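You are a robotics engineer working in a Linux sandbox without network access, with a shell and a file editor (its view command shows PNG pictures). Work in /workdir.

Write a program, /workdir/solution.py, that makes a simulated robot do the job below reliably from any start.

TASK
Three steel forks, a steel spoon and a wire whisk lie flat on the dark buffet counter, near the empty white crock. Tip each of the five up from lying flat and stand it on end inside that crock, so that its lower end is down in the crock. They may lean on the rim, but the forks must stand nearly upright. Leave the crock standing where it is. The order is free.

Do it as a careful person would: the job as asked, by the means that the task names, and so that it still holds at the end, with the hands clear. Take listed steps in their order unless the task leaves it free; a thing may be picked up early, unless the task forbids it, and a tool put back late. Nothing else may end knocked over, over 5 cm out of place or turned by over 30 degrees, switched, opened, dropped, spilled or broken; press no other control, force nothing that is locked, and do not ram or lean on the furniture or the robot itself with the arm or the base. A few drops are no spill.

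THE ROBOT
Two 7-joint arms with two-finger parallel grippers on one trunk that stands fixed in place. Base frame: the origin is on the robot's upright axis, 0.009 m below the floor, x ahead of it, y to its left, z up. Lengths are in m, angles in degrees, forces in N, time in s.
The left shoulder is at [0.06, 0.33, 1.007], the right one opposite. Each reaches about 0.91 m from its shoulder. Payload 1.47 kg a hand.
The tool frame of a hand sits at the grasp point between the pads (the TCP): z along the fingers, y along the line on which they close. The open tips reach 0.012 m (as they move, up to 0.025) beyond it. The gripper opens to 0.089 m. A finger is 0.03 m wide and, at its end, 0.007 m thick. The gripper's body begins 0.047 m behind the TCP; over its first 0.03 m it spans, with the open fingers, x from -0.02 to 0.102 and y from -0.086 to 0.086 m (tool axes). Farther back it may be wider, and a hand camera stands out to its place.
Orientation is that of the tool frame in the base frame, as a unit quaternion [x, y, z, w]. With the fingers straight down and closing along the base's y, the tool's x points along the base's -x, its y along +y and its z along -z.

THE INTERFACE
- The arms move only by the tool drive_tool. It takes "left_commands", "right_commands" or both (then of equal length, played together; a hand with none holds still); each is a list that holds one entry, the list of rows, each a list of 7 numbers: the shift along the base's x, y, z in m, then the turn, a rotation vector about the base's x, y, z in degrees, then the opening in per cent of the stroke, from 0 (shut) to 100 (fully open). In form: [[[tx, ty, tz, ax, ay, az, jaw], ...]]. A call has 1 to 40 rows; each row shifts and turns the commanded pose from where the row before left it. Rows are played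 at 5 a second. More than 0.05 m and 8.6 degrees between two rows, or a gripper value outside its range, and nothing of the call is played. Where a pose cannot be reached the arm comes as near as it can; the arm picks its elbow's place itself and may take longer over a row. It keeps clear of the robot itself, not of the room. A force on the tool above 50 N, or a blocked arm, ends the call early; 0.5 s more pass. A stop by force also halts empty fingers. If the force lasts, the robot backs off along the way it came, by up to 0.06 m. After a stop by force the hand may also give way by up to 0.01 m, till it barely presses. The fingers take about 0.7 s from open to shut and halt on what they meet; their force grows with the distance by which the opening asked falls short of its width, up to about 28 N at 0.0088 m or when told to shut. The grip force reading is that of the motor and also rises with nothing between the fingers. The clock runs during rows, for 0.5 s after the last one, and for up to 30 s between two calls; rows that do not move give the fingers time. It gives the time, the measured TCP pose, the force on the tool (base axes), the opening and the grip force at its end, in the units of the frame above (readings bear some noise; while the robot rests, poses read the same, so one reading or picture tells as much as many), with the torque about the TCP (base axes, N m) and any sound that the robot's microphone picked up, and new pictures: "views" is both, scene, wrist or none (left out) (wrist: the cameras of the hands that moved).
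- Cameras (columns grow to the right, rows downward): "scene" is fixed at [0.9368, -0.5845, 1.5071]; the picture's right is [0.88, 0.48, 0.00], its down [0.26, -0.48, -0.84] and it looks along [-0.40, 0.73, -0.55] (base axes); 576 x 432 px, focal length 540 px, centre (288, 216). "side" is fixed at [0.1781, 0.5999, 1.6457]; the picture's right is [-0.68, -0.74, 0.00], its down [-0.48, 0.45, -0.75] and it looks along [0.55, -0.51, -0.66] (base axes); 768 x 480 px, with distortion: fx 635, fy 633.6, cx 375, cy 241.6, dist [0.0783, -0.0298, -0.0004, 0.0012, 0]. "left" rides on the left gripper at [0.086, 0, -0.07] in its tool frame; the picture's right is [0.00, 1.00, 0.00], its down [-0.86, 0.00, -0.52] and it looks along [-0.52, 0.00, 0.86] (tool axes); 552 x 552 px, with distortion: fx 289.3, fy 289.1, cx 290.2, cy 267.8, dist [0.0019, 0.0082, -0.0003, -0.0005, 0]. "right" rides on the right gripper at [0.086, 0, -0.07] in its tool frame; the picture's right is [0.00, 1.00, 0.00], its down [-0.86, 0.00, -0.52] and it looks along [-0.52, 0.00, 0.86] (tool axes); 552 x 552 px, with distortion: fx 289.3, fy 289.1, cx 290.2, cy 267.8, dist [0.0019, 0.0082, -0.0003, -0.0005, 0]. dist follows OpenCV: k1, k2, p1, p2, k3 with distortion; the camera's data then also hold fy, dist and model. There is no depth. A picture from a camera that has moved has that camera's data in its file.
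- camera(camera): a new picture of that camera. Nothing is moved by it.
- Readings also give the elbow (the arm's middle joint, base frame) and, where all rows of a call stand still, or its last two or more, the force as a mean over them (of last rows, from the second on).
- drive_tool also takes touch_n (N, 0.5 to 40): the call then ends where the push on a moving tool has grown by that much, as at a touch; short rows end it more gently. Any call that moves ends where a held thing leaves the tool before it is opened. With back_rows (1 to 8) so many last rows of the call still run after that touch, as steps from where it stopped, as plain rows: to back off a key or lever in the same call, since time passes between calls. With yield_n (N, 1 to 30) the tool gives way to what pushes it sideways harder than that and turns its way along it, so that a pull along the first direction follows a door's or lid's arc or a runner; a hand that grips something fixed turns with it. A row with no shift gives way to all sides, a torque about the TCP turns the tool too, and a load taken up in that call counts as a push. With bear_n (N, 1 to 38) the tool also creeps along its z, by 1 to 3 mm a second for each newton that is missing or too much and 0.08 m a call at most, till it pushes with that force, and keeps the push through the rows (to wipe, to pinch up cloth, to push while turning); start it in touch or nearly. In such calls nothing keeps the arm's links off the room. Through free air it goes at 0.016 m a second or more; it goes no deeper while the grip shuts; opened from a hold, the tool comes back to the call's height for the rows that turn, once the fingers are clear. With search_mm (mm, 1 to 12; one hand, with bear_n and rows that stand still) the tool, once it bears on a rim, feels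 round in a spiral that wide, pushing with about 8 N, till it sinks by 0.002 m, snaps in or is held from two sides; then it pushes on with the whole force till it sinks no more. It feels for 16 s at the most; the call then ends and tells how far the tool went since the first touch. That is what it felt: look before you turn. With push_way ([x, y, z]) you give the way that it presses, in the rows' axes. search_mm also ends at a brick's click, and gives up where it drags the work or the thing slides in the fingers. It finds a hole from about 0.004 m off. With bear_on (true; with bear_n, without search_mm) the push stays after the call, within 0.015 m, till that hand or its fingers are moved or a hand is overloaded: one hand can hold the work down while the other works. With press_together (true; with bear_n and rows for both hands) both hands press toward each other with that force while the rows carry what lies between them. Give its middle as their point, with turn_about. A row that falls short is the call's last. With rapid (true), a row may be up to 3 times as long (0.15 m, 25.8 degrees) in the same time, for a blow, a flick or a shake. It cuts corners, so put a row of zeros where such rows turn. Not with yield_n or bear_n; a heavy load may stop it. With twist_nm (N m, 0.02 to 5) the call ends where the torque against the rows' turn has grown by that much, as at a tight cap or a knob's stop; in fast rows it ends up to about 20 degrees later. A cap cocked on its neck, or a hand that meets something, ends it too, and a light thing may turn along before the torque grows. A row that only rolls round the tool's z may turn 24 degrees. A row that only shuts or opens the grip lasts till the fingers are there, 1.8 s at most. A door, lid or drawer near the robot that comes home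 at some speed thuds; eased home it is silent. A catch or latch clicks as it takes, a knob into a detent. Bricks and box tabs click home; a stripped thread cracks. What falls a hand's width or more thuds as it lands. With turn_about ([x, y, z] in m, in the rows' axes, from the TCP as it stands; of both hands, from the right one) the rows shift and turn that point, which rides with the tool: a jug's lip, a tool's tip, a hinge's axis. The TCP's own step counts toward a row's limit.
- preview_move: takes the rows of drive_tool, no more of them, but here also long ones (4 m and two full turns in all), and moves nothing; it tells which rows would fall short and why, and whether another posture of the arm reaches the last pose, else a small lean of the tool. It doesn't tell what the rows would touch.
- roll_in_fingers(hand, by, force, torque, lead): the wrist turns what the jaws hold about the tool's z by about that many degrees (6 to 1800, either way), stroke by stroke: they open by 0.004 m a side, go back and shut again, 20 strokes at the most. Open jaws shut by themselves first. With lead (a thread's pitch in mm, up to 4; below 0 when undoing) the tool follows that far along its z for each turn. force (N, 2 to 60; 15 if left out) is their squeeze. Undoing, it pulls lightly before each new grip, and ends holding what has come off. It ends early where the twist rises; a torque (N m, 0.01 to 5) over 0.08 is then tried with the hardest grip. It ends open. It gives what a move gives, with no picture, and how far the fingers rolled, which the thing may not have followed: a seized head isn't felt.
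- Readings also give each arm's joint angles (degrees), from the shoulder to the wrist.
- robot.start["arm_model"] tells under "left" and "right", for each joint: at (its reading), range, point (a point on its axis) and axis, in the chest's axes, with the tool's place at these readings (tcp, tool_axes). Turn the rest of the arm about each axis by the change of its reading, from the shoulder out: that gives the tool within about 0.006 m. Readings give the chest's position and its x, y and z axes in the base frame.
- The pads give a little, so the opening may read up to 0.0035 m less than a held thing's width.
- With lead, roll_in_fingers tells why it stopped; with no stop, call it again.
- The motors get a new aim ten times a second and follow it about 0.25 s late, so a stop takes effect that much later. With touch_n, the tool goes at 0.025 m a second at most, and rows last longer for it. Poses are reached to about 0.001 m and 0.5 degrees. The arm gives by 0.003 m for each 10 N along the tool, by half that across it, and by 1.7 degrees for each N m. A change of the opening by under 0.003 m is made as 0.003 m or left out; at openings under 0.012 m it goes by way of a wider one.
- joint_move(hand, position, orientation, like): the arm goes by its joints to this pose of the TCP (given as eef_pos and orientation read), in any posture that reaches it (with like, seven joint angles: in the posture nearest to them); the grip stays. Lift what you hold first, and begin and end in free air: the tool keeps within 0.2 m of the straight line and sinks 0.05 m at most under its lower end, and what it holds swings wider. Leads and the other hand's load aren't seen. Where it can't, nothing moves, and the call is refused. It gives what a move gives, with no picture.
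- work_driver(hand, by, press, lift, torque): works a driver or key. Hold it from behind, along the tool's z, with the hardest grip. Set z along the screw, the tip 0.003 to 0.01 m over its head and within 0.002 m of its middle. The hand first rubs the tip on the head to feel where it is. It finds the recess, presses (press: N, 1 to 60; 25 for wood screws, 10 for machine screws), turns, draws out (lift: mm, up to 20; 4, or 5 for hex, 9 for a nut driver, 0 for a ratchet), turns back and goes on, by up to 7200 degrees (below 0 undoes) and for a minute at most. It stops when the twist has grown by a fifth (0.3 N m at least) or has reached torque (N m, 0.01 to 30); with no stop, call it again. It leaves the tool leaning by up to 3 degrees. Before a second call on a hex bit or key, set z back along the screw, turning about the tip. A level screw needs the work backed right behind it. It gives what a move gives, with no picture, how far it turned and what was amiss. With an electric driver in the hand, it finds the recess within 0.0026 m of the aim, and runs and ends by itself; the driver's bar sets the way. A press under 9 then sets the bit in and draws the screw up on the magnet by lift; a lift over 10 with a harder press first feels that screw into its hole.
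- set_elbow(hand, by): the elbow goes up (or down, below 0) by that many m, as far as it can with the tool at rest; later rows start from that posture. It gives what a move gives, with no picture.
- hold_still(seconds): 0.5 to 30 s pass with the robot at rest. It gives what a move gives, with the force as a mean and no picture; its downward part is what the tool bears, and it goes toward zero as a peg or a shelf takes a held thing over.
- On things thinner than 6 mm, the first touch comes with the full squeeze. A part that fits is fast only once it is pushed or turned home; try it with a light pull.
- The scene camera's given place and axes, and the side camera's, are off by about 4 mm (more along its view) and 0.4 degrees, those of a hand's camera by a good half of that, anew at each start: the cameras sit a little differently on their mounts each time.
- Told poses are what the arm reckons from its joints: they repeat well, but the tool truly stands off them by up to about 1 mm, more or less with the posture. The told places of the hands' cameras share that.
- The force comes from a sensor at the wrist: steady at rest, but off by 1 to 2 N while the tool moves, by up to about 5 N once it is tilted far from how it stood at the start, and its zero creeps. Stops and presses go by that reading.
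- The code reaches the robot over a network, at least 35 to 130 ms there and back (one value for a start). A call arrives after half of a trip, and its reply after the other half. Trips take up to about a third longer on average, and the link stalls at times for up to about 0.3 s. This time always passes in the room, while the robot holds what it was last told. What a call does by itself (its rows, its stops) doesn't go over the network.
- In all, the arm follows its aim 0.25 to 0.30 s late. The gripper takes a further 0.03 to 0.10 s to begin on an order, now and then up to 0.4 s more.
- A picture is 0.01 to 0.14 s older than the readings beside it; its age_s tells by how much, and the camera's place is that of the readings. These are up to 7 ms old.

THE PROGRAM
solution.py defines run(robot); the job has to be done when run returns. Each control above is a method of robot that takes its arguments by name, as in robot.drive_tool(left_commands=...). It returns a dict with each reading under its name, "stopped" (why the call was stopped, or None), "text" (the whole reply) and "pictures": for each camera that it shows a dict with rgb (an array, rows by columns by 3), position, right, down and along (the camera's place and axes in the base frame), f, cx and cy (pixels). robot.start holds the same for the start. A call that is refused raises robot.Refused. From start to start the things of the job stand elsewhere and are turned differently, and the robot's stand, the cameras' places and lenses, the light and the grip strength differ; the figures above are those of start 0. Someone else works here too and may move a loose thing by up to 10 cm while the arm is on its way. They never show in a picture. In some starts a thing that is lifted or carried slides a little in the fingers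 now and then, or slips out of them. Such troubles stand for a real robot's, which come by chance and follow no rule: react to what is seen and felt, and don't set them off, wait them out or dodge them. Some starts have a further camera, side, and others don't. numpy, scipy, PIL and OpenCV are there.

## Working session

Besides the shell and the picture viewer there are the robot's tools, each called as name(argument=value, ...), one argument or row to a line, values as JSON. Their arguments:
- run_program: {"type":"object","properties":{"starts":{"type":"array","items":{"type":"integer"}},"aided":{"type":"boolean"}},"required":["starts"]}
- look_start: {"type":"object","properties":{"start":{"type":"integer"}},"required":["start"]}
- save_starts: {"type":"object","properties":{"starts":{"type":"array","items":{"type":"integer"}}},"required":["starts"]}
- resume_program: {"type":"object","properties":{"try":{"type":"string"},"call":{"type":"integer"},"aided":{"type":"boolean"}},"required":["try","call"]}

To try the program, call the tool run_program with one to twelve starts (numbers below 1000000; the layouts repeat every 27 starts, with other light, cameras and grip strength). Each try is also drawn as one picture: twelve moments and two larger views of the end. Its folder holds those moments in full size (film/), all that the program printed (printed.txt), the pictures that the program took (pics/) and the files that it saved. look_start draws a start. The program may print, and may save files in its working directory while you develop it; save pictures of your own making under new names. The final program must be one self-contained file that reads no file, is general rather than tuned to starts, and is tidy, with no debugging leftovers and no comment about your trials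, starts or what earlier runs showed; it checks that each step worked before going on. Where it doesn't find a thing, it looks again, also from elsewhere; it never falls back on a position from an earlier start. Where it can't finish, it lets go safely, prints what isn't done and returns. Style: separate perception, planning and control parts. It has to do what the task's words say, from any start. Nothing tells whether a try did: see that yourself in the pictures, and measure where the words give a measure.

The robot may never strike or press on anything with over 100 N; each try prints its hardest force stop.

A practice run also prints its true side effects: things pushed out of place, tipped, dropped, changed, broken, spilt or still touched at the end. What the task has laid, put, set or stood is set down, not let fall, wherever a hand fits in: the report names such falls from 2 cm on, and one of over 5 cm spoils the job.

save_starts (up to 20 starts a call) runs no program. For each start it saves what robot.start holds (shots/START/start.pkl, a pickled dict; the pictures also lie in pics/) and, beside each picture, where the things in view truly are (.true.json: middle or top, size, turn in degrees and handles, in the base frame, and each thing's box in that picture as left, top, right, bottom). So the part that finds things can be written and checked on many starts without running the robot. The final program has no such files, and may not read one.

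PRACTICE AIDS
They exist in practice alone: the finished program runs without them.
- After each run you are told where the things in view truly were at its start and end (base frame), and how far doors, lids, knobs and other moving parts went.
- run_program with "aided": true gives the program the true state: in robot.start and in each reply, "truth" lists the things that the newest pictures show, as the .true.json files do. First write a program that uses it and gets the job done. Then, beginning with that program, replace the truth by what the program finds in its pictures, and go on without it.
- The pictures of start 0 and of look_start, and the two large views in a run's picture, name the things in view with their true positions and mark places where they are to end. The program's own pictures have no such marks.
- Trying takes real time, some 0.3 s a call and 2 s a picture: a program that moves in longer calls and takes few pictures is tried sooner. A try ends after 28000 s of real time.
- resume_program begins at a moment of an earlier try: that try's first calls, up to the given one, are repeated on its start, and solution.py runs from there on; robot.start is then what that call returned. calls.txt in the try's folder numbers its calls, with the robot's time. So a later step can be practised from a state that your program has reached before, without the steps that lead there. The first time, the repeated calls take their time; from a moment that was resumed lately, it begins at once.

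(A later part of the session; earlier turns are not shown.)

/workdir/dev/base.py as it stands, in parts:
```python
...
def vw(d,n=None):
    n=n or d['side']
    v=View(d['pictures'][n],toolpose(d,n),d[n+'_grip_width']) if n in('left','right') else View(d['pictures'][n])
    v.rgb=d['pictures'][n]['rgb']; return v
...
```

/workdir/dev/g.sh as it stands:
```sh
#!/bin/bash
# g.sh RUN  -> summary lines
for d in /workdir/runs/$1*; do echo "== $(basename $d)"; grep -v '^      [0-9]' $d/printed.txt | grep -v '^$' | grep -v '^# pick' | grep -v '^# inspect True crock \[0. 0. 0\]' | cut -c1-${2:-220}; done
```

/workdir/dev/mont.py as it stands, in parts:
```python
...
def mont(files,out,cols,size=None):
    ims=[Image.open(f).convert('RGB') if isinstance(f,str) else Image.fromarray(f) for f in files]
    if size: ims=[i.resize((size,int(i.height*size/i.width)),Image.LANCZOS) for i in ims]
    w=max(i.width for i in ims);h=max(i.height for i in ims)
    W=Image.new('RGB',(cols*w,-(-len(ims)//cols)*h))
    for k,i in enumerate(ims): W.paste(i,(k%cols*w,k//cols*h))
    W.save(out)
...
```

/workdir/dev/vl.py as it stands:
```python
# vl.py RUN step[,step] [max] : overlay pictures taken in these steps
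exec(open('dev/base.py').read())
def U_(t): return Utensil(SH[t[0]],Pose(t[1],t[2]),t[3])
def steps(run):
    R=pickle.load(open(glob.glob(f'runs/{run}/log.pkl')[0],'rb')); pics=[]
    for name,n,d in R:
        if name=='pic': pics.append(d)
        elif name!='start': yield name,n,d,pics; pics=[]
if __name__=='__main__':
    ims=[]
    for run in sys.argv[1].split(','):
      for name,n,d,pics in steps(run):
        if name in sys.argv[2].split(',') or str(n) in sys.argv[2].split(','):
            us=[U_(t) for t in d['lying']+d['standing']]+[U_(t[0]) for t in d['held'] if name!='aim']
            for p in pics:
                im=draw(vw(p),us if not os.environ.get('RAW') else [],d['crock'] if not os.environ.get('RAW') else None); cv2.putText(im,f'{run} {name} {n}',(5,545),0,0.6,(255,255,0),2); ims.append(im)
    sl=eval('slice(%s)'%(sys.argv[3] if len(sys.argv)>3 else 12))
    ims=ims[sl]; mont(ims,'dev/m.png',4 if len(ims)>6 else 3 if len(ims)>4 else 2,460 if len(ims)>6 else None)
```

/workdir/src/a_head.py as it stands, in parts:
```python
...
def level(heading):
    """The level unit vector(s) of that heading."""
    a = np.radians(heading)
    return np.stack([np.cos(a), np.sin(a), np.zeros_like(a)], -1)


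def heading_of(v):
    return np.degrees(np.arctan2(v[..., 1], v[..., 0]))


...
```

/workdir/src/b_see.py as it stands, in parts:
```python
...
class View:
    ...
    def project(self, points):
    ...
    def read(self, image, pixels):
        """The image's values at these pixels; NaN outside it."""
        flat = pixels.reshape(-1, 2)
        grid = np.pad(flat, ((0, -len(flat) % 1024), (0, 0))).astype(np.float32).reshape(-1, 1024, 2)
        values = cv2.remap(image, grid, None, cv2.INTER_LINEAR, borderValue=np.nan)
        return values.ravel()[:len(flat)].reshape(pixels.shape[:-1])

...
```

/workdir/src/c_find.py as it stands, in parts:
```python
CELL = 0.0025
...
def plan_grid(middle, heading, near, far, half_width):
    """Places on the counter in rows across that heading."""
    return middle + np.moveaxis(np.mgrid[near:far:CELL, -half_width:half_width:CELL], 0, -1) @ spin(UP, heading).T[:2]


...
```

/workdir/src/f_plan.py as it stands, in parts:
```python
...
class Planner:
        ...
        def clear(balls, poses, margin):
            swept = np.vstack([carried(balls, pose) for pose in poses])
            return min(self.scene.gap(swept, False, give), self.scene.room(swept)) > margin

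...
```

run_program(
  starts=[4,14,3,9,1,12],
  aided=true,
)

```text
start 4: the program ran to its end; ended at 538 s after 275 calls; force stops 0; side effects: none; picture: runs/024_start4/film.png
truly, at the start (base frame, m): fork middle [0.553, -0.325, 0.866], turned 38.0 degrees; fork middle [0.651, -0.214, 0.866], turned -39.0 degrees; fork middle [0.695, -0.16, 0.866], turned -39.0 degrees; spoon middle [0.647, -0.417, 0.867], turned 146.0 degrees; cutlery crock middle [0.791, -0.328, 0.927], turned -39.0 degrees; whisk middle [0.807, -0.125, 0.886], turned -48.0 degrees
truly, at the end (base frame, m): fork middle [0.751, -0.329, 0.948], turned -27.0 degrees; fork middle [0.762, -0.357, 0.949], turned 16.0 degrees; fork middle [0.767, -0.292, 0.95], turned -49.0 degrees; spoon middle [0.82, -0.354, 0.947], turned 147.0 degrees; cutlery crock middle [0.791, -0.328, 0.927], turned -39.0 degrees; whisk middle [0.815, -0.287, 1.006], turned 40.0 degrees; bread loaf middle [0.47, -0.533, 0.924], turned -126.0 degrees; apple middle [1.011, 0.286, 1.081], turned -65.0 degrees; serving tongs middle [0.341, -0.534, 0.903], turned -125.0 degrees
truly, parts that move: chafing dish heat dial turns from 0 (shut) to 120 (open) degrees: 0 at the start, 0 to 0 on the way, 0 at the end; chafing dish lid turns from 0 (shut) to 68 (open) degrees: -0 at the start, -0 to -0 on the way, -0 at the end; granola dispenser knob turns from 0 (shut) to 360 (open) degrees: -0 at the start, -0 to -0 on the way, -0 at the end; cereal cabinet drawer slides from 0 (shut) to 400 (open) mm: 0 at the start, 0 to 0 on the way, 0 at the end; cereal-side toaster browning dial turns from 0 (shut) to 250 (open) degrees: 100 at the start, 100 to 100 on the way, 100 at the end; cereal-side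 toaster lever slides from 0 (shut) to 76 (open) mm: -0 at the start, -0 to -0 on the way, -0 at the end; cereal-side toaster cancel button slides from 0 (shut) to 2 (open) mm: -0 at the start, -0 to -0 on the way, -0 at the end; oat rings dispenser knob turns from 0 (shut) to 360 (open) degrees: -0 at the start, -0 to -0 on the way, -0 at the end

start 14: the program ran to its end; ended at 437 s after 217 calls; force stops 0; side effects: none; picture: runs/024_start14/film.png
truly, at the start (base frame, m): fork middle [0.549, -0.459, 0.856], turned -50.0 degrees; crock top [0.693, -0.474, 0.855], turned -51.0 degrees; fork middle [0.58, -0.333, 0.855], turned -51.0 degrees; fork middle [0.635, -0.289, 0.855], turned -51.0 degrees; spoon middle [0.432, -0.46, 0.856], turned -24.0 degrees; cutlery crock middle [0.693, -0.474, 0.916], turned -51.0 degrees; whisk middle [0.801, -0.262, 0.875], turned -24.0 degrees; bread loaf middle [0.336, -0.607, 0.913], turned -138.0 degrees; serving tongs middle [0.209, -0.581, 0.892], turned -137.0 degrees; cereal-side toaster cancel button middle [0.439, -0.685, 0.887], slid to -0.0 (shut 0.0, open 0.002); bread board middle [0.236, -0.623, 0.863], turned -137.0 degrees; cereal-side toaster browning dial middle [0.39, -0.719, 0.887], turned to 100.0 degrees (shut 0.0, open 250.0); cereal-side toaster lever middle [0.491, -0.796, 0.972], slid to -0.0 (shut 0.0, open 0.076)
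truly, at the end (base frame, m): fork middle [0.652, -0.469, 0.938], turned -27.0 degrees; fork middle [0.661, -0.499, 0.938], turned 6.0 degrees; fork middle [0.671, -0.438, 0.938], turned -48.0 degrees; spoon middle [0.716, -0.505, 0.936], turned 137.0 degrees; cutlery crock middle [0.693, -0.474, 0.916], turned -51.0 degrees; whisk middle [0.714, -0.43, 0.992], turned 80.0 degrees
truly, parts that move: cereal-side toaster cancel button slides from 0 (shut) to 2 (open) mm: -0 at the start, -0 to -0 on the way, -0 at the end; cereal-side toaster browning dial turns from 0 (shut) to 250 (open) degrees: 100 at the start, 100 to 100 on the way, 100 at the end; cereal-side toaster lever slides from 0 (shut) to 76 (open) mm: -0 at the start, -0 to -0 on the way, -0 at the end; granola dispenser knob turns from 0 (shut) to 360 (open) degrees: -0 at the start, -0 to -0 on the way, -0 at the end; cereal cabinet drawer slides from 0 (shut) to 400 (open) mm: 0 at the start, 0 to 0 on the way, 0 at the end; oat rings dispenser knob turns from 0 (shut) to 360 (open) degrees: -0 at the start, -0 to -0 on the way, -0 at the end; granola dispenser lid turns from 0 (shut) to 88 (open) degrees: -0 at the start, -0 to -0 on the way, -0 at the end; oat rings dispenser lid turns from 0 (shut) to 88 (open) degrees: -0 at the start, -0 to -0 on the way, -0 at the end

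start 3: the program ran to its end; ended at 245 s after 146 calls; force stops 0; side effects: none; picture: runs/024_start3/film.png
truly, at the start (base frame, m): fork middle [0.606, 0.072, 0.854], turned -1.0 degrees; fork middle [0.619, 0.174, 0.854], turned -2.0 degrees; fork middle [0.669, 0.272, 0.854], turned 11.0 degrees; spoon middle [0.672, -0.001, 0.855], turned 4.0 degrees; cutlery crock middle [0.78, 0.127, 0.915], turned 7.0 degrees; whisk middle [0.674, 0.343, 0.874], turned -2.0 degrees
truly, at the end (base frame, m): fork middle [0.606, 0.072, 0.854], turned -1.0 degrees; fork middle [0.619, 0.174, 0.854], turned -2.0 degrees; fork middle [0.669, 0.272, 0.854], turned 11.0 degrees; spoon middle [0.541, 0.024, 0.845], turned -1.0 degrees; cutlery crock middle [0.78, 0.127, 0.915], turned 7.0 degrees; whisk middle [0.674, 0.343, 0.874], turned -2.0 degrees; serving tongs middle [0.567, -0.269, 0.891], turned -88.0 degrees; bread loaf middle [0.664, -0.365, 0.912], turned -89.0 degrees; butter portion middle [0.89, -0.483, 1.195], turned -92.0 degrees; bread loaf middle [0.669, -0.189, 0.912], turned -89.0 degrees; bread board middle [0.617, -0.276, 0.862], turned -88.0 degrees; peanut butter portion middle [0.891, -0.544, 1.196], turned -90.0 degrees
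truly, parts that move: cereal-side toaster cancel button slides from 0 (shut) to 2 (open) mm: -0 at the start, -0 to -0 on the way, -0 at the end; granola dispenser knob turns from 0 (shut) to 360 (open) degrees: -0 at the start, -0 to -0 on the way, -0 at the end; cereal-side toaster browning dial turns from 0 (shut) to 250 (open) degrees: 100 at the start, 100 to 100 on the way, 100 at the end; cereal-side toaster lever slides from 0 (shut) to 76 (open) mm: -0 at the start, -0 to -0 on the way, -0 at the end; oat rings dispenser knob turns from 0 (shut) to 360 (open) degrees: -0 at the start, -0 to -0 on the way, -0 at the end; cereal cabinet drawer slides from 0 (shut) to 400 (open) mm: 0 at the start, 0 to 0 on the way, 0 at the end; corn flakes dispenser knob turns from 0 (shut) to 360 (open) degrees: -0 at the start, -0 to -0 on the way, -0 at the end; milk jug lid turns from 0 (shut) to 85 (open) degrees: -0 at the start, -0 to -0 on the way, -0 at the end

start 9: the program ran to its end; ended at 523 s after 267 calls; force stops 0; side effects: none; picture: runs/024_start9/film.png
truly, at the start (base frame, m): fork middle [0.623, 0.153, 0.849], turned 18.0 degrees; fork middle [0.618, 0.242, 0.849], turned 6.0 degrees; fork middle [0.611, 0.312, 0.849], turned 6.0 degrees; spoon middle [0.697, 0.038, 0.849], turned 4.0 degrees; cutlery crock middle [0.798, 0.261, 0.91], turned 6.0 degrees; whisk middle [0.651, 0.417, 0.869], turned 6.0 degrees
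truly, at the end (base frame, m): fork middle [0.764, 0.233, 0.932], turned 27.0 degrees; fork middle [0.77, 0.232, 0.932], turned 16.0 degrees; fork middle [0.754, 0.259, 0.932], turned -13.0 degrees; spoon middle [0.818, 0.229, 0.93], turned 144.0 degrees; cutlery crock middle [0.797, 0.261, 0.91], turned 6.0 degrees; whisk middle [0.779, 0.288, 0.981], turned 128.0 degrees; serving tongs middle [0.624, -0.204, 0.885], turned -80.0 degrees; bread loaf middle [0.732, -0.287, 0.906], turned -81.0 degrees; bread loaf middle [0.715, -0.112, 0.906], turned -81.0 degrees; butter portion middle [0.971, -0.374, 1.189], turned -85.0 degrees; bread board middle [0.674, -0.204, 0.856], turned -80.0 degrees
truly, parts that move: milk jug lid turns from 0 (shut) to 85 (open) degrees: -0 at the start, -0 to -0 on the way, -0 at the end; oat rings dispenser knob turns from 0 (shut) to 360 (open) degrees: -0 at the start, -0 to -0 on the way, -0 at the end; granola dispenser knob turns from 0 (shut) to 360 (open) degrees: -0 at the start, -0 to -0 on the way, -0 at the end; cereal-side toaster cancel button slides from 0 (shut) to 2 (open) mm: -0 at the start, -0 to -0 on the way, -0 at the end; cereal cabinet drawer slides from 0 (shut) to 400 (open) mm: 0 at the start, 0 to 0 on the way, 0 at the end; cereal-side toaster browning dial turns from 0 (shut) to 250 (open) degrees: 100 at the start, 100 to 100 on the way, 100 at the end; cereal-side toaster lever slides from 0 (shut) to 76 (open) mm: -0 at the start, -0 to -0 on the way, -0 at the end; corn flakes dispenser knob turns from 0 (shut) to 360 (open) degrees: -0 at the start, -0 to -0 on the way, -0 at the end

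start 1: the program ran to its end; ended at 408 s after 208 calls; force stops 0; side effects: none; picture: runs/024_start1/film.png
truly, at the start (base frame, m): fork middle [0.669, 0.014, 0.855], turned 178.0 degrees; fork middle [0.649, 0.102, 0.855], turned -3.0 degrees; fork middle [0.643, 0.17, 0.855], turned -26.0 degrees; spoon middle [0.67, -0.075, 0.855], turned 4.0 degrees; cutlery crock middle [0.829, 0.093, 0.916], turned -3.0 degrees; whisk middle [0.711, 0.313, 0.875], turned -168.0 degrees
truly, at the end (base frame, m): fork middle [0.788, 0.105, 0.938], turned -17.0 degrees; fork middle [0.797, 0.065, 0.938], turned 34.0 degrees; fork middle [0.814, 0.134, 0.938], turned -66.0 degrees; spoon middle [0.845, 0.059, 0.936], turned 117.0 degrees; cutlery crock middle [0.829, 0.093, 0.916], turned -3.0 degrees; whisk middle [0.86, 0.117, 0.997], turned 27.0 degrees; serving tongs middle [0.586, -0.34, 0.892], turned -89.0 degrees; bread loaf middle [0.69, -0.263, 0.913], turned -90.0 degrees; bread loaf middle [0.681, -0.438, 0.913], turned -90.0 degrees; bread board middle [0.636, -0.348, 0.863], turned -89.0 degrees
truly, parts that move: milk jug lid turns from 0 (shut) to 85 (open) degrees: -0 at the start, -0 to -0 on the way, -0 at the end; oat rings dispenser knob turns from 0 (shut) to 360 (open) degrees: -0 at the start, -0 to -0 on the way, -0 at the end; granola dispenser knob turns from 0 (shut) to 360 (open) degrees: -0 at the start, -0 to -0 on the way, -0 at the end; cereal-side toaster cancel button slides from 0 (shut) to 2 (open) mm: -0 at the start, -0 to -0 on the way, -0 at the end; cereal cabinet drawer slides from 0 (shut) to 400 (open) mm: 0 at the start, 0 to 0 on the way, 0 at the end; cereal-side toaster browning dial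 turns from 0 (shut) to 250 (open) degrees: 100 at the start, 100 to 100 on the way, 100 at the end; cereal-side toaster lever slides from 0 (shut) to 76 (open) mm: -0 at the start, -0 to -0 on the way, -0 at the end; corn flakes dispenser knob turns from 0 (shut) to 360 (open) degrees: -0 at the start, -0 to -0 on the way, -0 at the end

start 12: the program ran to its end; ended at 460 s after 267 calls; force stops 0; side effects: none; picture: runs/024_start12/film.png
truly, at the start (base frame, m): fork middle [0.639, 0.063, 0.859], turned 175.0 degrees; fork middle [0.649, 0.137, 0.859], turned -3.0 degrees; fork middle [0.652, 0.207, 0.859], turned -3.0 degrees; spoon middle [0.732, 0.007, 0.859], turned -5.0 degrees; cutlery crock middle [0.828, 0.129, 0.92], turned -3.0 degrees; whisk middle [0.715, 0.343, 0.879], turned 37.0 degrees
truly, at the end (base frame, m): fork middle [0.639, 0.063, 0.859], turned 175.0 degrees; fork middle [0.649, 0.137, 0.859], turned -3.0 degrees; fork middle [0.576, 0.19, 0.848], turned -3.0 degrees; spoon middle [0.58, 0.011, 0.852], turned -2.0 degrees; cutlery crock middle [0.829, 0.129, 0.92], turned -3.0 degrees; whisk middle [0.86, 0.152, 1.003], turned 11.0 degrees; serving tongs middle [0.589, -0.305, 0.895], turned -89.0 degrees; bread loaf middle [0.684, -0.403, 0.916], turned -90.0 degrees; bread loaf middle [0.692, -0.227, 0.916], turned -90.0 degrees; bread board middle [0.638, -0.313, 0.866], turned -89.0 degrees
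truly, parts that move: milk jug lid turns from 0 (shut) to 85 (open) degrees: -0 at the start, -0 to -0 on the way, -0 at the end; cereal cabinet drawer slides from 0 (shut) to 400 (open) mm: 75.9 at the start, 75.9 to 75.9 on the way, 75.9 at the end; granola dispenser knob turns from 0 (shut) to 360 (open) degrees: -0 at the start, -0 to -0 on the way, -0 at the end; cereal-side toaster cancel button slides from 0 (shut) to 2 (open) mm: -0 at the start, -0 to -0 on the way, -0 at the end; cereal-side toaster browning dial turns from 0 (shut) to 250 (open) degrees: 100 at the start, 100 to 100 on the way, 100 at the end; cereal-side toaster lever slides from 0 (shut) to 76 (open) mm: -0 at the start, -0 to -0 on the way, -0 at the end; oat rings dispenser knob turns from 0 (shut) to 360 (open) degrees: -0 at the start, -0 to -0 on the way, -0 at the end; corn flakes dispenser knob turns from 0 (shut) to 360 (open) degrees: -0 at the start, -0 to -0 on the way, -0 at the end
```

```bash
cd /workdir && dev/g.sh 024 200
```

```text
== 024_start1
# map_scene crock [0.8283 0.094  0.848 ] edge 0.25 -3 w [0.71, 0.313, 0.848] -167 s0.89 | f [0.642, 0.17, 0.848] -26 s0.90 | s [0.671, -0.074, 0.848] 4 s0.79 | f [0.67, 0.014, 0.848] 178 s0.79 | f [0.
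# confirm [-45, -40, 12, 75, 8, 0] dz 1 0.91, [0 0 0] s[ 1  2 -1] t81
# confirm [48, 40, 13, 75, 0, 0] dz -3 0.66, [-7  2  1] s[ 1  2 -1] t81 | w[-5 -4  1] t72
# confirm [125, -50, 8, 75, 8, 0] dz 1 0.75, [0 0 0] s[ 1  2 -1] t81 | w[-5 -4  1] t72 | f[ 2  0 -1] t98
# confirm [180, 0, 8, 75, 8, 0] dz 2 0.83, [0 0 0] s[ 1  2 -1] t81 | w[-5 -4  1] t72 | f[ 2  0 -1] t98 | f[ 0  1 -1] t98
# confirm [-125, 50, 8, 75, 8, 0] dz 2 0.84, [0 0 0] s[ 1  2 -1] t81 | w[-6 -4  1] t72 | f[ 2  0 -1] t98 | f[ 0  1 -1] t98 | f[-1  3 -1] t99
All five stand in the crock
== 024_start12
# map_scene crock [0.8312 0.129  0.8563] edge 0.285 -2 w [0.72, 0.344, 0.856] 37 s0.76 | s [0.734, 0.008, 0.856] -5 s0.84 | f [0.654, 0.207, 0.856] -3 s0.80 | f [0.651, 0.138, 0.856] -3 s0.74 | f [0.6
Looking again: the fingers missed the spoon
# survey crock [0.8312 0.129  0.8523] edge 0.285 -2 w [0.723, 0.347, 0.852] 36 s0.72 | f [0.654, 0.207, 0.852] -3 s0.83 | f [0.643, 0.063, 0.852] 175 s0.78 | f [0.651, 0.137, 0.852] -3 s0.69 | s [0.58
Looking again: the fingers missed the spoon
# survey crock [0.8312 0.129  0.8523] edge 0.285 -2 w [0.719, 0.344, 0.852] 37 s0.74 | f [0.651, 0.138, 0.852] -3 s0.76 | f [0.643, 0.063, 0.852] 174 s0.75 | f [0.654, 0.208, 0.852] -3 s0.75 | s [0.58
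Looking again: the fingers missed the spoon
# survey crock [0.8312 0.129  0.8523] edge 0.285 -2 w [0.72, 0.345, 0.852] 38 s0.75 | f [0.651, 0.138, 0.852] -3 s0.84 | f [0.654, 0.207, 0.852] -3 s0.77 | f [0.643, 0.063, 0.852] 175 s0.76 | s [0.584
Looking again: the fingers missed the spoon
# survey crock [0.8312 0.129  0.8523] edge 0.285 -2 w [0.723, 0.346, 0.852] 37 s0.72 | f [0.654, 0.208, 0.852] -3 s0.85 | f [0.643, 0.063, 0.852] 175 s0.78 | f [0.651, 0.138, 0.852] -3 s0.71 | f [0.56
# inspect False crock [0. 0. 0] score 0.77 shift [-4.  1.  1] turn [-0. -3.  0] err [-4 -1 -4] t89
# confirm [45, -20, 13, 55, 0, 0] dz -0 0.61, [-3 -1  1] w[-1 -6 -3] t79
Looking again: the fingers missed the fork
# survey crock [0.8312 0.129  0.8523] edge 0.285 -2 f [0.643, 0.063, 0.852] 175 s0.78 | f [0.65, 0.138, 0.852] -3 s0.72 | f [0.582, 0.19, 0.852] -0 s0.67 | f [0.563, 0.379, 0.852] -91 s0.62
Looking again: the fingers missed the fork
# survey crock [0.8312 0.129  0.8523] edge 0.285 -2 f [0.651, 0.138, 0.852] -3 s0.76 | f [0.643, 0.063, 0.852] 174 s0.75 | f [0.564, 0.387, 0.852] -91 s0.69 | s [0.584, 0.011, 0.852] -3 s0.68
Looking again: the fingers missed the spoon
# survey crock [0.8312 0.129  0.8523] edge 0.285 -2 f [0.651, 0.138, 0.852] -3 s0.84 | f [0.643, 0.063, 0.852] 175 s0.76 | s [0.584, 0.012, 0.852] -3 s0.69 | f [0.566, 0.394, 0.852] -94 s0.63
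Looking again: the fingers missed the spoon
# survey crock [0.8312 0.129  0.8523] edge 0.285 -2 f [0.643, 0.063, 0.852] 175 s0.78 | f [0.65, 0.138, 0.852] -3 s0.71 | f [0.566, 0.403, 0.852] -92 s0.70 | s [0.586, 0.01, 0.852] -1 s0.66
Looking again: the fingers missed the spoon
# survey crock [0.8312 0.129  0.8523] edge 0.285 -2 f [0.651, 0.138, 0.852] -3 s0.75 | f [0.643, 0.063, 0.852] 175 s0.75 | f [0.564, 0.39, 0.852] -91 s0.69 | s [0.584, 0.011, 0.852] -3 s0.67
Looking again: the fingers missed the spoon
Not done: a spoon is not known to stand in the crock
Not done: a fork is not known to stand in the crock
Not done: a fork is not known to stand in the crock
Not done: a fork is not known to stand in the crock
== 024_start14
# map_scene crock [ 0.6939 -0.4749  0.8536] edge 0.25 -51 w [0.807, -0.266, 0.854] -24 s0.73 | f [0.549, -0.459, 0.854] -50 s0.86 | f [0.635, -0.29, 0.854] -51 s0.82 | f [0.581, -0.334, 0.854] -51 s0.
# confirm [-45, -40, 12, 75, 0, 0] dz 2 0.9, [0 0 0] s[ 1 -1 -1] t82
# confirm [45, -50, 13, 75, 0, 0] dz 1 0.62, [-19  14  -6] s[ 0 -1  0] t82 | w[ -6 -15   0] t102
# confirm [181, -10, 8, 75, 0, 0] dz -0 0.79, [0 0 0] s[ 0 -1  0] t82 | w[ -6 -15   0] t102 | f[1 2 0] t99
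# confirm [136, -30, 8, 55, 0, 0] dz 1 0.66, [0 0 0] s[-2 -2  0] t81 | w[ -6 -15   0] t102 | f[1 2 0] t99 | f[ 2 -2  0] t99
# confirm [-134, 20, 8, 75, 0, 0] dz 2 0.85, [0 0 0] s[-2 -2  0] t81 | w[ -6 -15   0] t102 | f[1 2 0] t99 | f[ 2 -2  0] t99 | f[1 1 0] t99
All five stand in the crock
== 024_start3
# map_scene crock [0.7799 0.1243 0.85  ] edge 0.262 -6 w [0.672, 0.337, 0.85] -2 s0.84 | f [0.617, 0.171, 0.85] -2 s0.85 | f [0.604, 0.07, 0.85] -1 s0.81 | f [0.667, 0.269, 0.85] 11 s0.74 | s [0.67, -
Looking again: the fingers missed the spoon
# survey crock [0.7799 0.1243 0.8489] edge 0.262 -6 w [0.673, 0.339, 0.849] -1 s0.86 | f [0.668, 0.269, 0.849] 11 s0.86 | f [0.604, 0.07, 0.849] -1 s0.83 | f [0.618, 0.171, 0.849] -2 s0.74 | s [0.545,
Looking again: the fingers missed the spoon
# survey crock [0.7799 0.1243 0.8489] edge 0.262 -6 w [0.67, 0.34, 0.849] -1 s0.89 | f [0.667, 0.269, 0.849] 11 s0.85 | f [0.604, 0.07, 0.849] -1 s0.79 | f [0.617, 0.171, 0.849] -2 s0.74 | s [0.544, 0
Looking again: the fingers missed the spoon
# survey crock [0.7799 0.1243 0.8489] edge 0.262 -6 w [0.674, 0.338, 0.849] -1 s0.83 | f [0.618, 0.171, 0.849] -2 s0.87 | f [0.604, 0.07, 0.849] -1 s0.82 | f [0.667, 0.269, 0.849] 11 s0.75 | s [0.549,
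Looking again: the fingers missed the spoon
# survey crock [0.7799 0.1243 0.8489] edge 0.262 -6 w [0.673, 0.339, 0.849] -1 s0.85 | f [0.667, 0.269, 0.849] 11 s0.86 | f [0.604, 0.07, 0.849] -1 s0.84 | f [0.618, 0.171, 0.849] -2 s0.75 | s [0.545,
Looking again: the fingers missed the spoon
# survey crock [0.7799 0.1243 0.8489] edge 0.262 -6 w [0.672, 0.341, 0.849] -1 s0.87 | f [0.667, 0.269, 0.849] 11 s0.85 | f [0.604, 0.07, 0.849] -1 s0.79 | f [0.617, 0.171, 0.849] -2 s0.74 | s [0.544,
Looking again: the fingers missed the spoon
Not done: a spoon is not known to stand in the crock
Not done: a whisk is not known to stand in the crock
Not done: a fork is not known to stand in the crock
Not done: a fork is not known to stand in the crock
Not done: a fork is not known to stand in the crock
== 024_start4
# map_scene crock [ 0.7898 -0.3261  0.8609] edge 0.25 -39 w [0.798, -0.121, 0.861] -47 s0.71 | f [0.693, -0.158, 0.861] -39 s0.84 | f [0.551, -0.323, 0.861] 38 s0.79 | f [0.649, -0.213, 0.861] -39 s0.
# confirm [-45, -40, 12, 75, 0, 0] dz 2 0.91, [0 0 0] s[-4  1 -2] t82
Looking again: the whisk is no longer where it was
# survey crock [ 0.7898 -0.3261  0.8597] edge 0.25 -39 w [0.901, -0.087, 0.86] -23 s0.73 | f [0.666, -0.156, 0.86] -39 s0.79 | f [0.551, -0.324, 0.86] 38 s0.72 | f [0.649, -0.213, 0.86] -39 s0.68
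# inspect False crock [0. 0. 0] score 0.65 shift [ 2.  1. -0] turn [ 0.  2. -1] err [-2  5  1] t86
# inspect False crock [0. 0. 0] score 0.62 shift [-4.  3. -2] turn [-0.  1. -1] err [ 1  3 -5] t89
# confirm [45, -50, 13, 75, 0, 0] dz -2 0.62, [-6  2 -2] s[-4  1 -2] t82 | w[ -5 -12  -1] t94
# confirm [125, -50, 8, 75, 0, 0] dz 3 0.72, [0 0 0] s[-4  1 -2] t82 | w[ -6 -12  -1] t94 | f[-1  0 -3] t98
Looking again: stopped in row 8 (right hand): the held thing left the tool; the commanded pose is now the measured one
# survey crock [ 0.7898 -0.3261  0.8597] edge 0.25 -39 f [0.558, -0.308, 0.86] -26 s0.76 | f [0.649, -0.213, 0.86] -39 s0.67
# confirm [-179, -10, 8, 75, 0, 0] dz 1 0.85, [0 0 0] s[-4  1 -2] t82 | w[ -5 -12  -1] t94 | f[-1  0 -3] t98 | f[-2  1 -1] t101
# confirm [-134, 20, 8, 75, 0, 0] dz 2 0.85, [0 0 0] s[-4  1 -2] t82 | w[ -5 -12  -1] t94 | f[-1  0 -3] t98 | f[-2  1 -1] t101 | f[ 2  1 -2] t99
All five stand in the crock
== 024_start9
# map_scene crock [0.7943 0.2565 0.8429] edge 0.25 6 w [0.648, 0.412, 0.843] 6 s0.92 | f [0.607, 0.31, 0.843] 5 s0.82 | f [0.618, 0.15, 0.843] 18 s0.80 | f [0.613, 0.24, 0.843] 6 s0.75 | s [0.692, 0.0
# confirm [-45, -40, 12, 75, 0, 0] dz 4 0.9, [0 0 0] s[ 1  0 -2] t81
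Looking again: the whisk is no longer where it was
# survey crock [0.7943 0.2565 0.8427] edge 0.25 6 w [0.716, 0.492, 0.843] 20 s0.65 | f [0.606, 0.31, 0.843] 5 s0.84 | f [0.618, 0.15, 0.843] 18 s0.78 | f [0.613, 0.24, 0.843] 6 s0.65
# confirm [45, -40, 13, 75, 0, 0] dz -3 0.38, [-62 -10  -6] s[ 0 -1 -2] t82 | w[ -9 -20   5] t65
Looking again: the fork did not come up with the fingers
# survey crock [0.7943 0.2565 0.8427] edge 0.25 6 f [0.583, 0.289, 0.843] 5 s0.80 | f [0.618, 0.15, 0.843] 18 s0.78 | f [0.613, 0.24, 0.843] 6 s0.66
# confirm [-170, 10, 8, 75, 0, 4] dz 3 0.72, [0 0 0] s[ 0 -1 -2] t82 | w[ -9 -20   5] t65 | f[-4 -3 -1] t100
# confirm [-137, 40, 8, 75, 0, 8] dz 6 0.78, [0 0 0] s[ 0 -1 -2] t82 | w[ -9 -20   5] t65 | f[-2 -7 -2] t98 | f[-6  1 -3] t96
# confirm [-136, 30, 8, 75, 0, 8] dz 18 0.76, [0 0 0] s[ 0 -1 -2] t82 | w[ -9 -20   5] t65 | f[-2 -6 -2] t99 | f[-3 -2 -2] t98 | f[-1 -3 -2] t98
All five stand in the crock
```

```bash
cd /workdir && cat > dev/ce.py <<'E'
exec(open('dev/vl.py').read().split("if __name__")[0])
def first(run):
    s=[x for x in steps(run) if x[0] in('survey','map_scene')][0]; P=s[3]
    side=min(('left','right'),key=lambda n:abs({'left':.33,'right':-.33}[n]-s[2]['crock'][1]))
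    mine=[vw(p) for p in P if p['side']==side]; other=[vw(p) for p in P if p['side']!=side]
    return s[2],mine,other
if __name__=='__main__':
    ims=[]
    for run in sys.argv[1:]:
        d,M,O=first(run); h=heading_of(d['counter'][1][:,0]); g=plan_grid(d['crock'],h,-0.4,-0.02,0.35)[::-1,::-1]
        e=(d['crock']-d['counter'][0])@level(h)
        for v in M[1:4]+O[-1:]:
            im=cv2.remap(v.rgb*v.clear[...,None],v.project(g).astype(np.float32),None,cv2.INTER_LINEAR); im=cv2.resize(im,None,fx=1.6,fy=1.6)
            r=int((e-0.02)/CELL*1.6); im[r,:25]=(255,0,0); im[r,-25:]=(255,0,0); ims.append(im)
    mont(ims,'dev/m.png',4,None)
E
python3 dev/ce.py 024_start3 024_start12 022_start5 022_start6 024_start1
```

```text
(no output)
```

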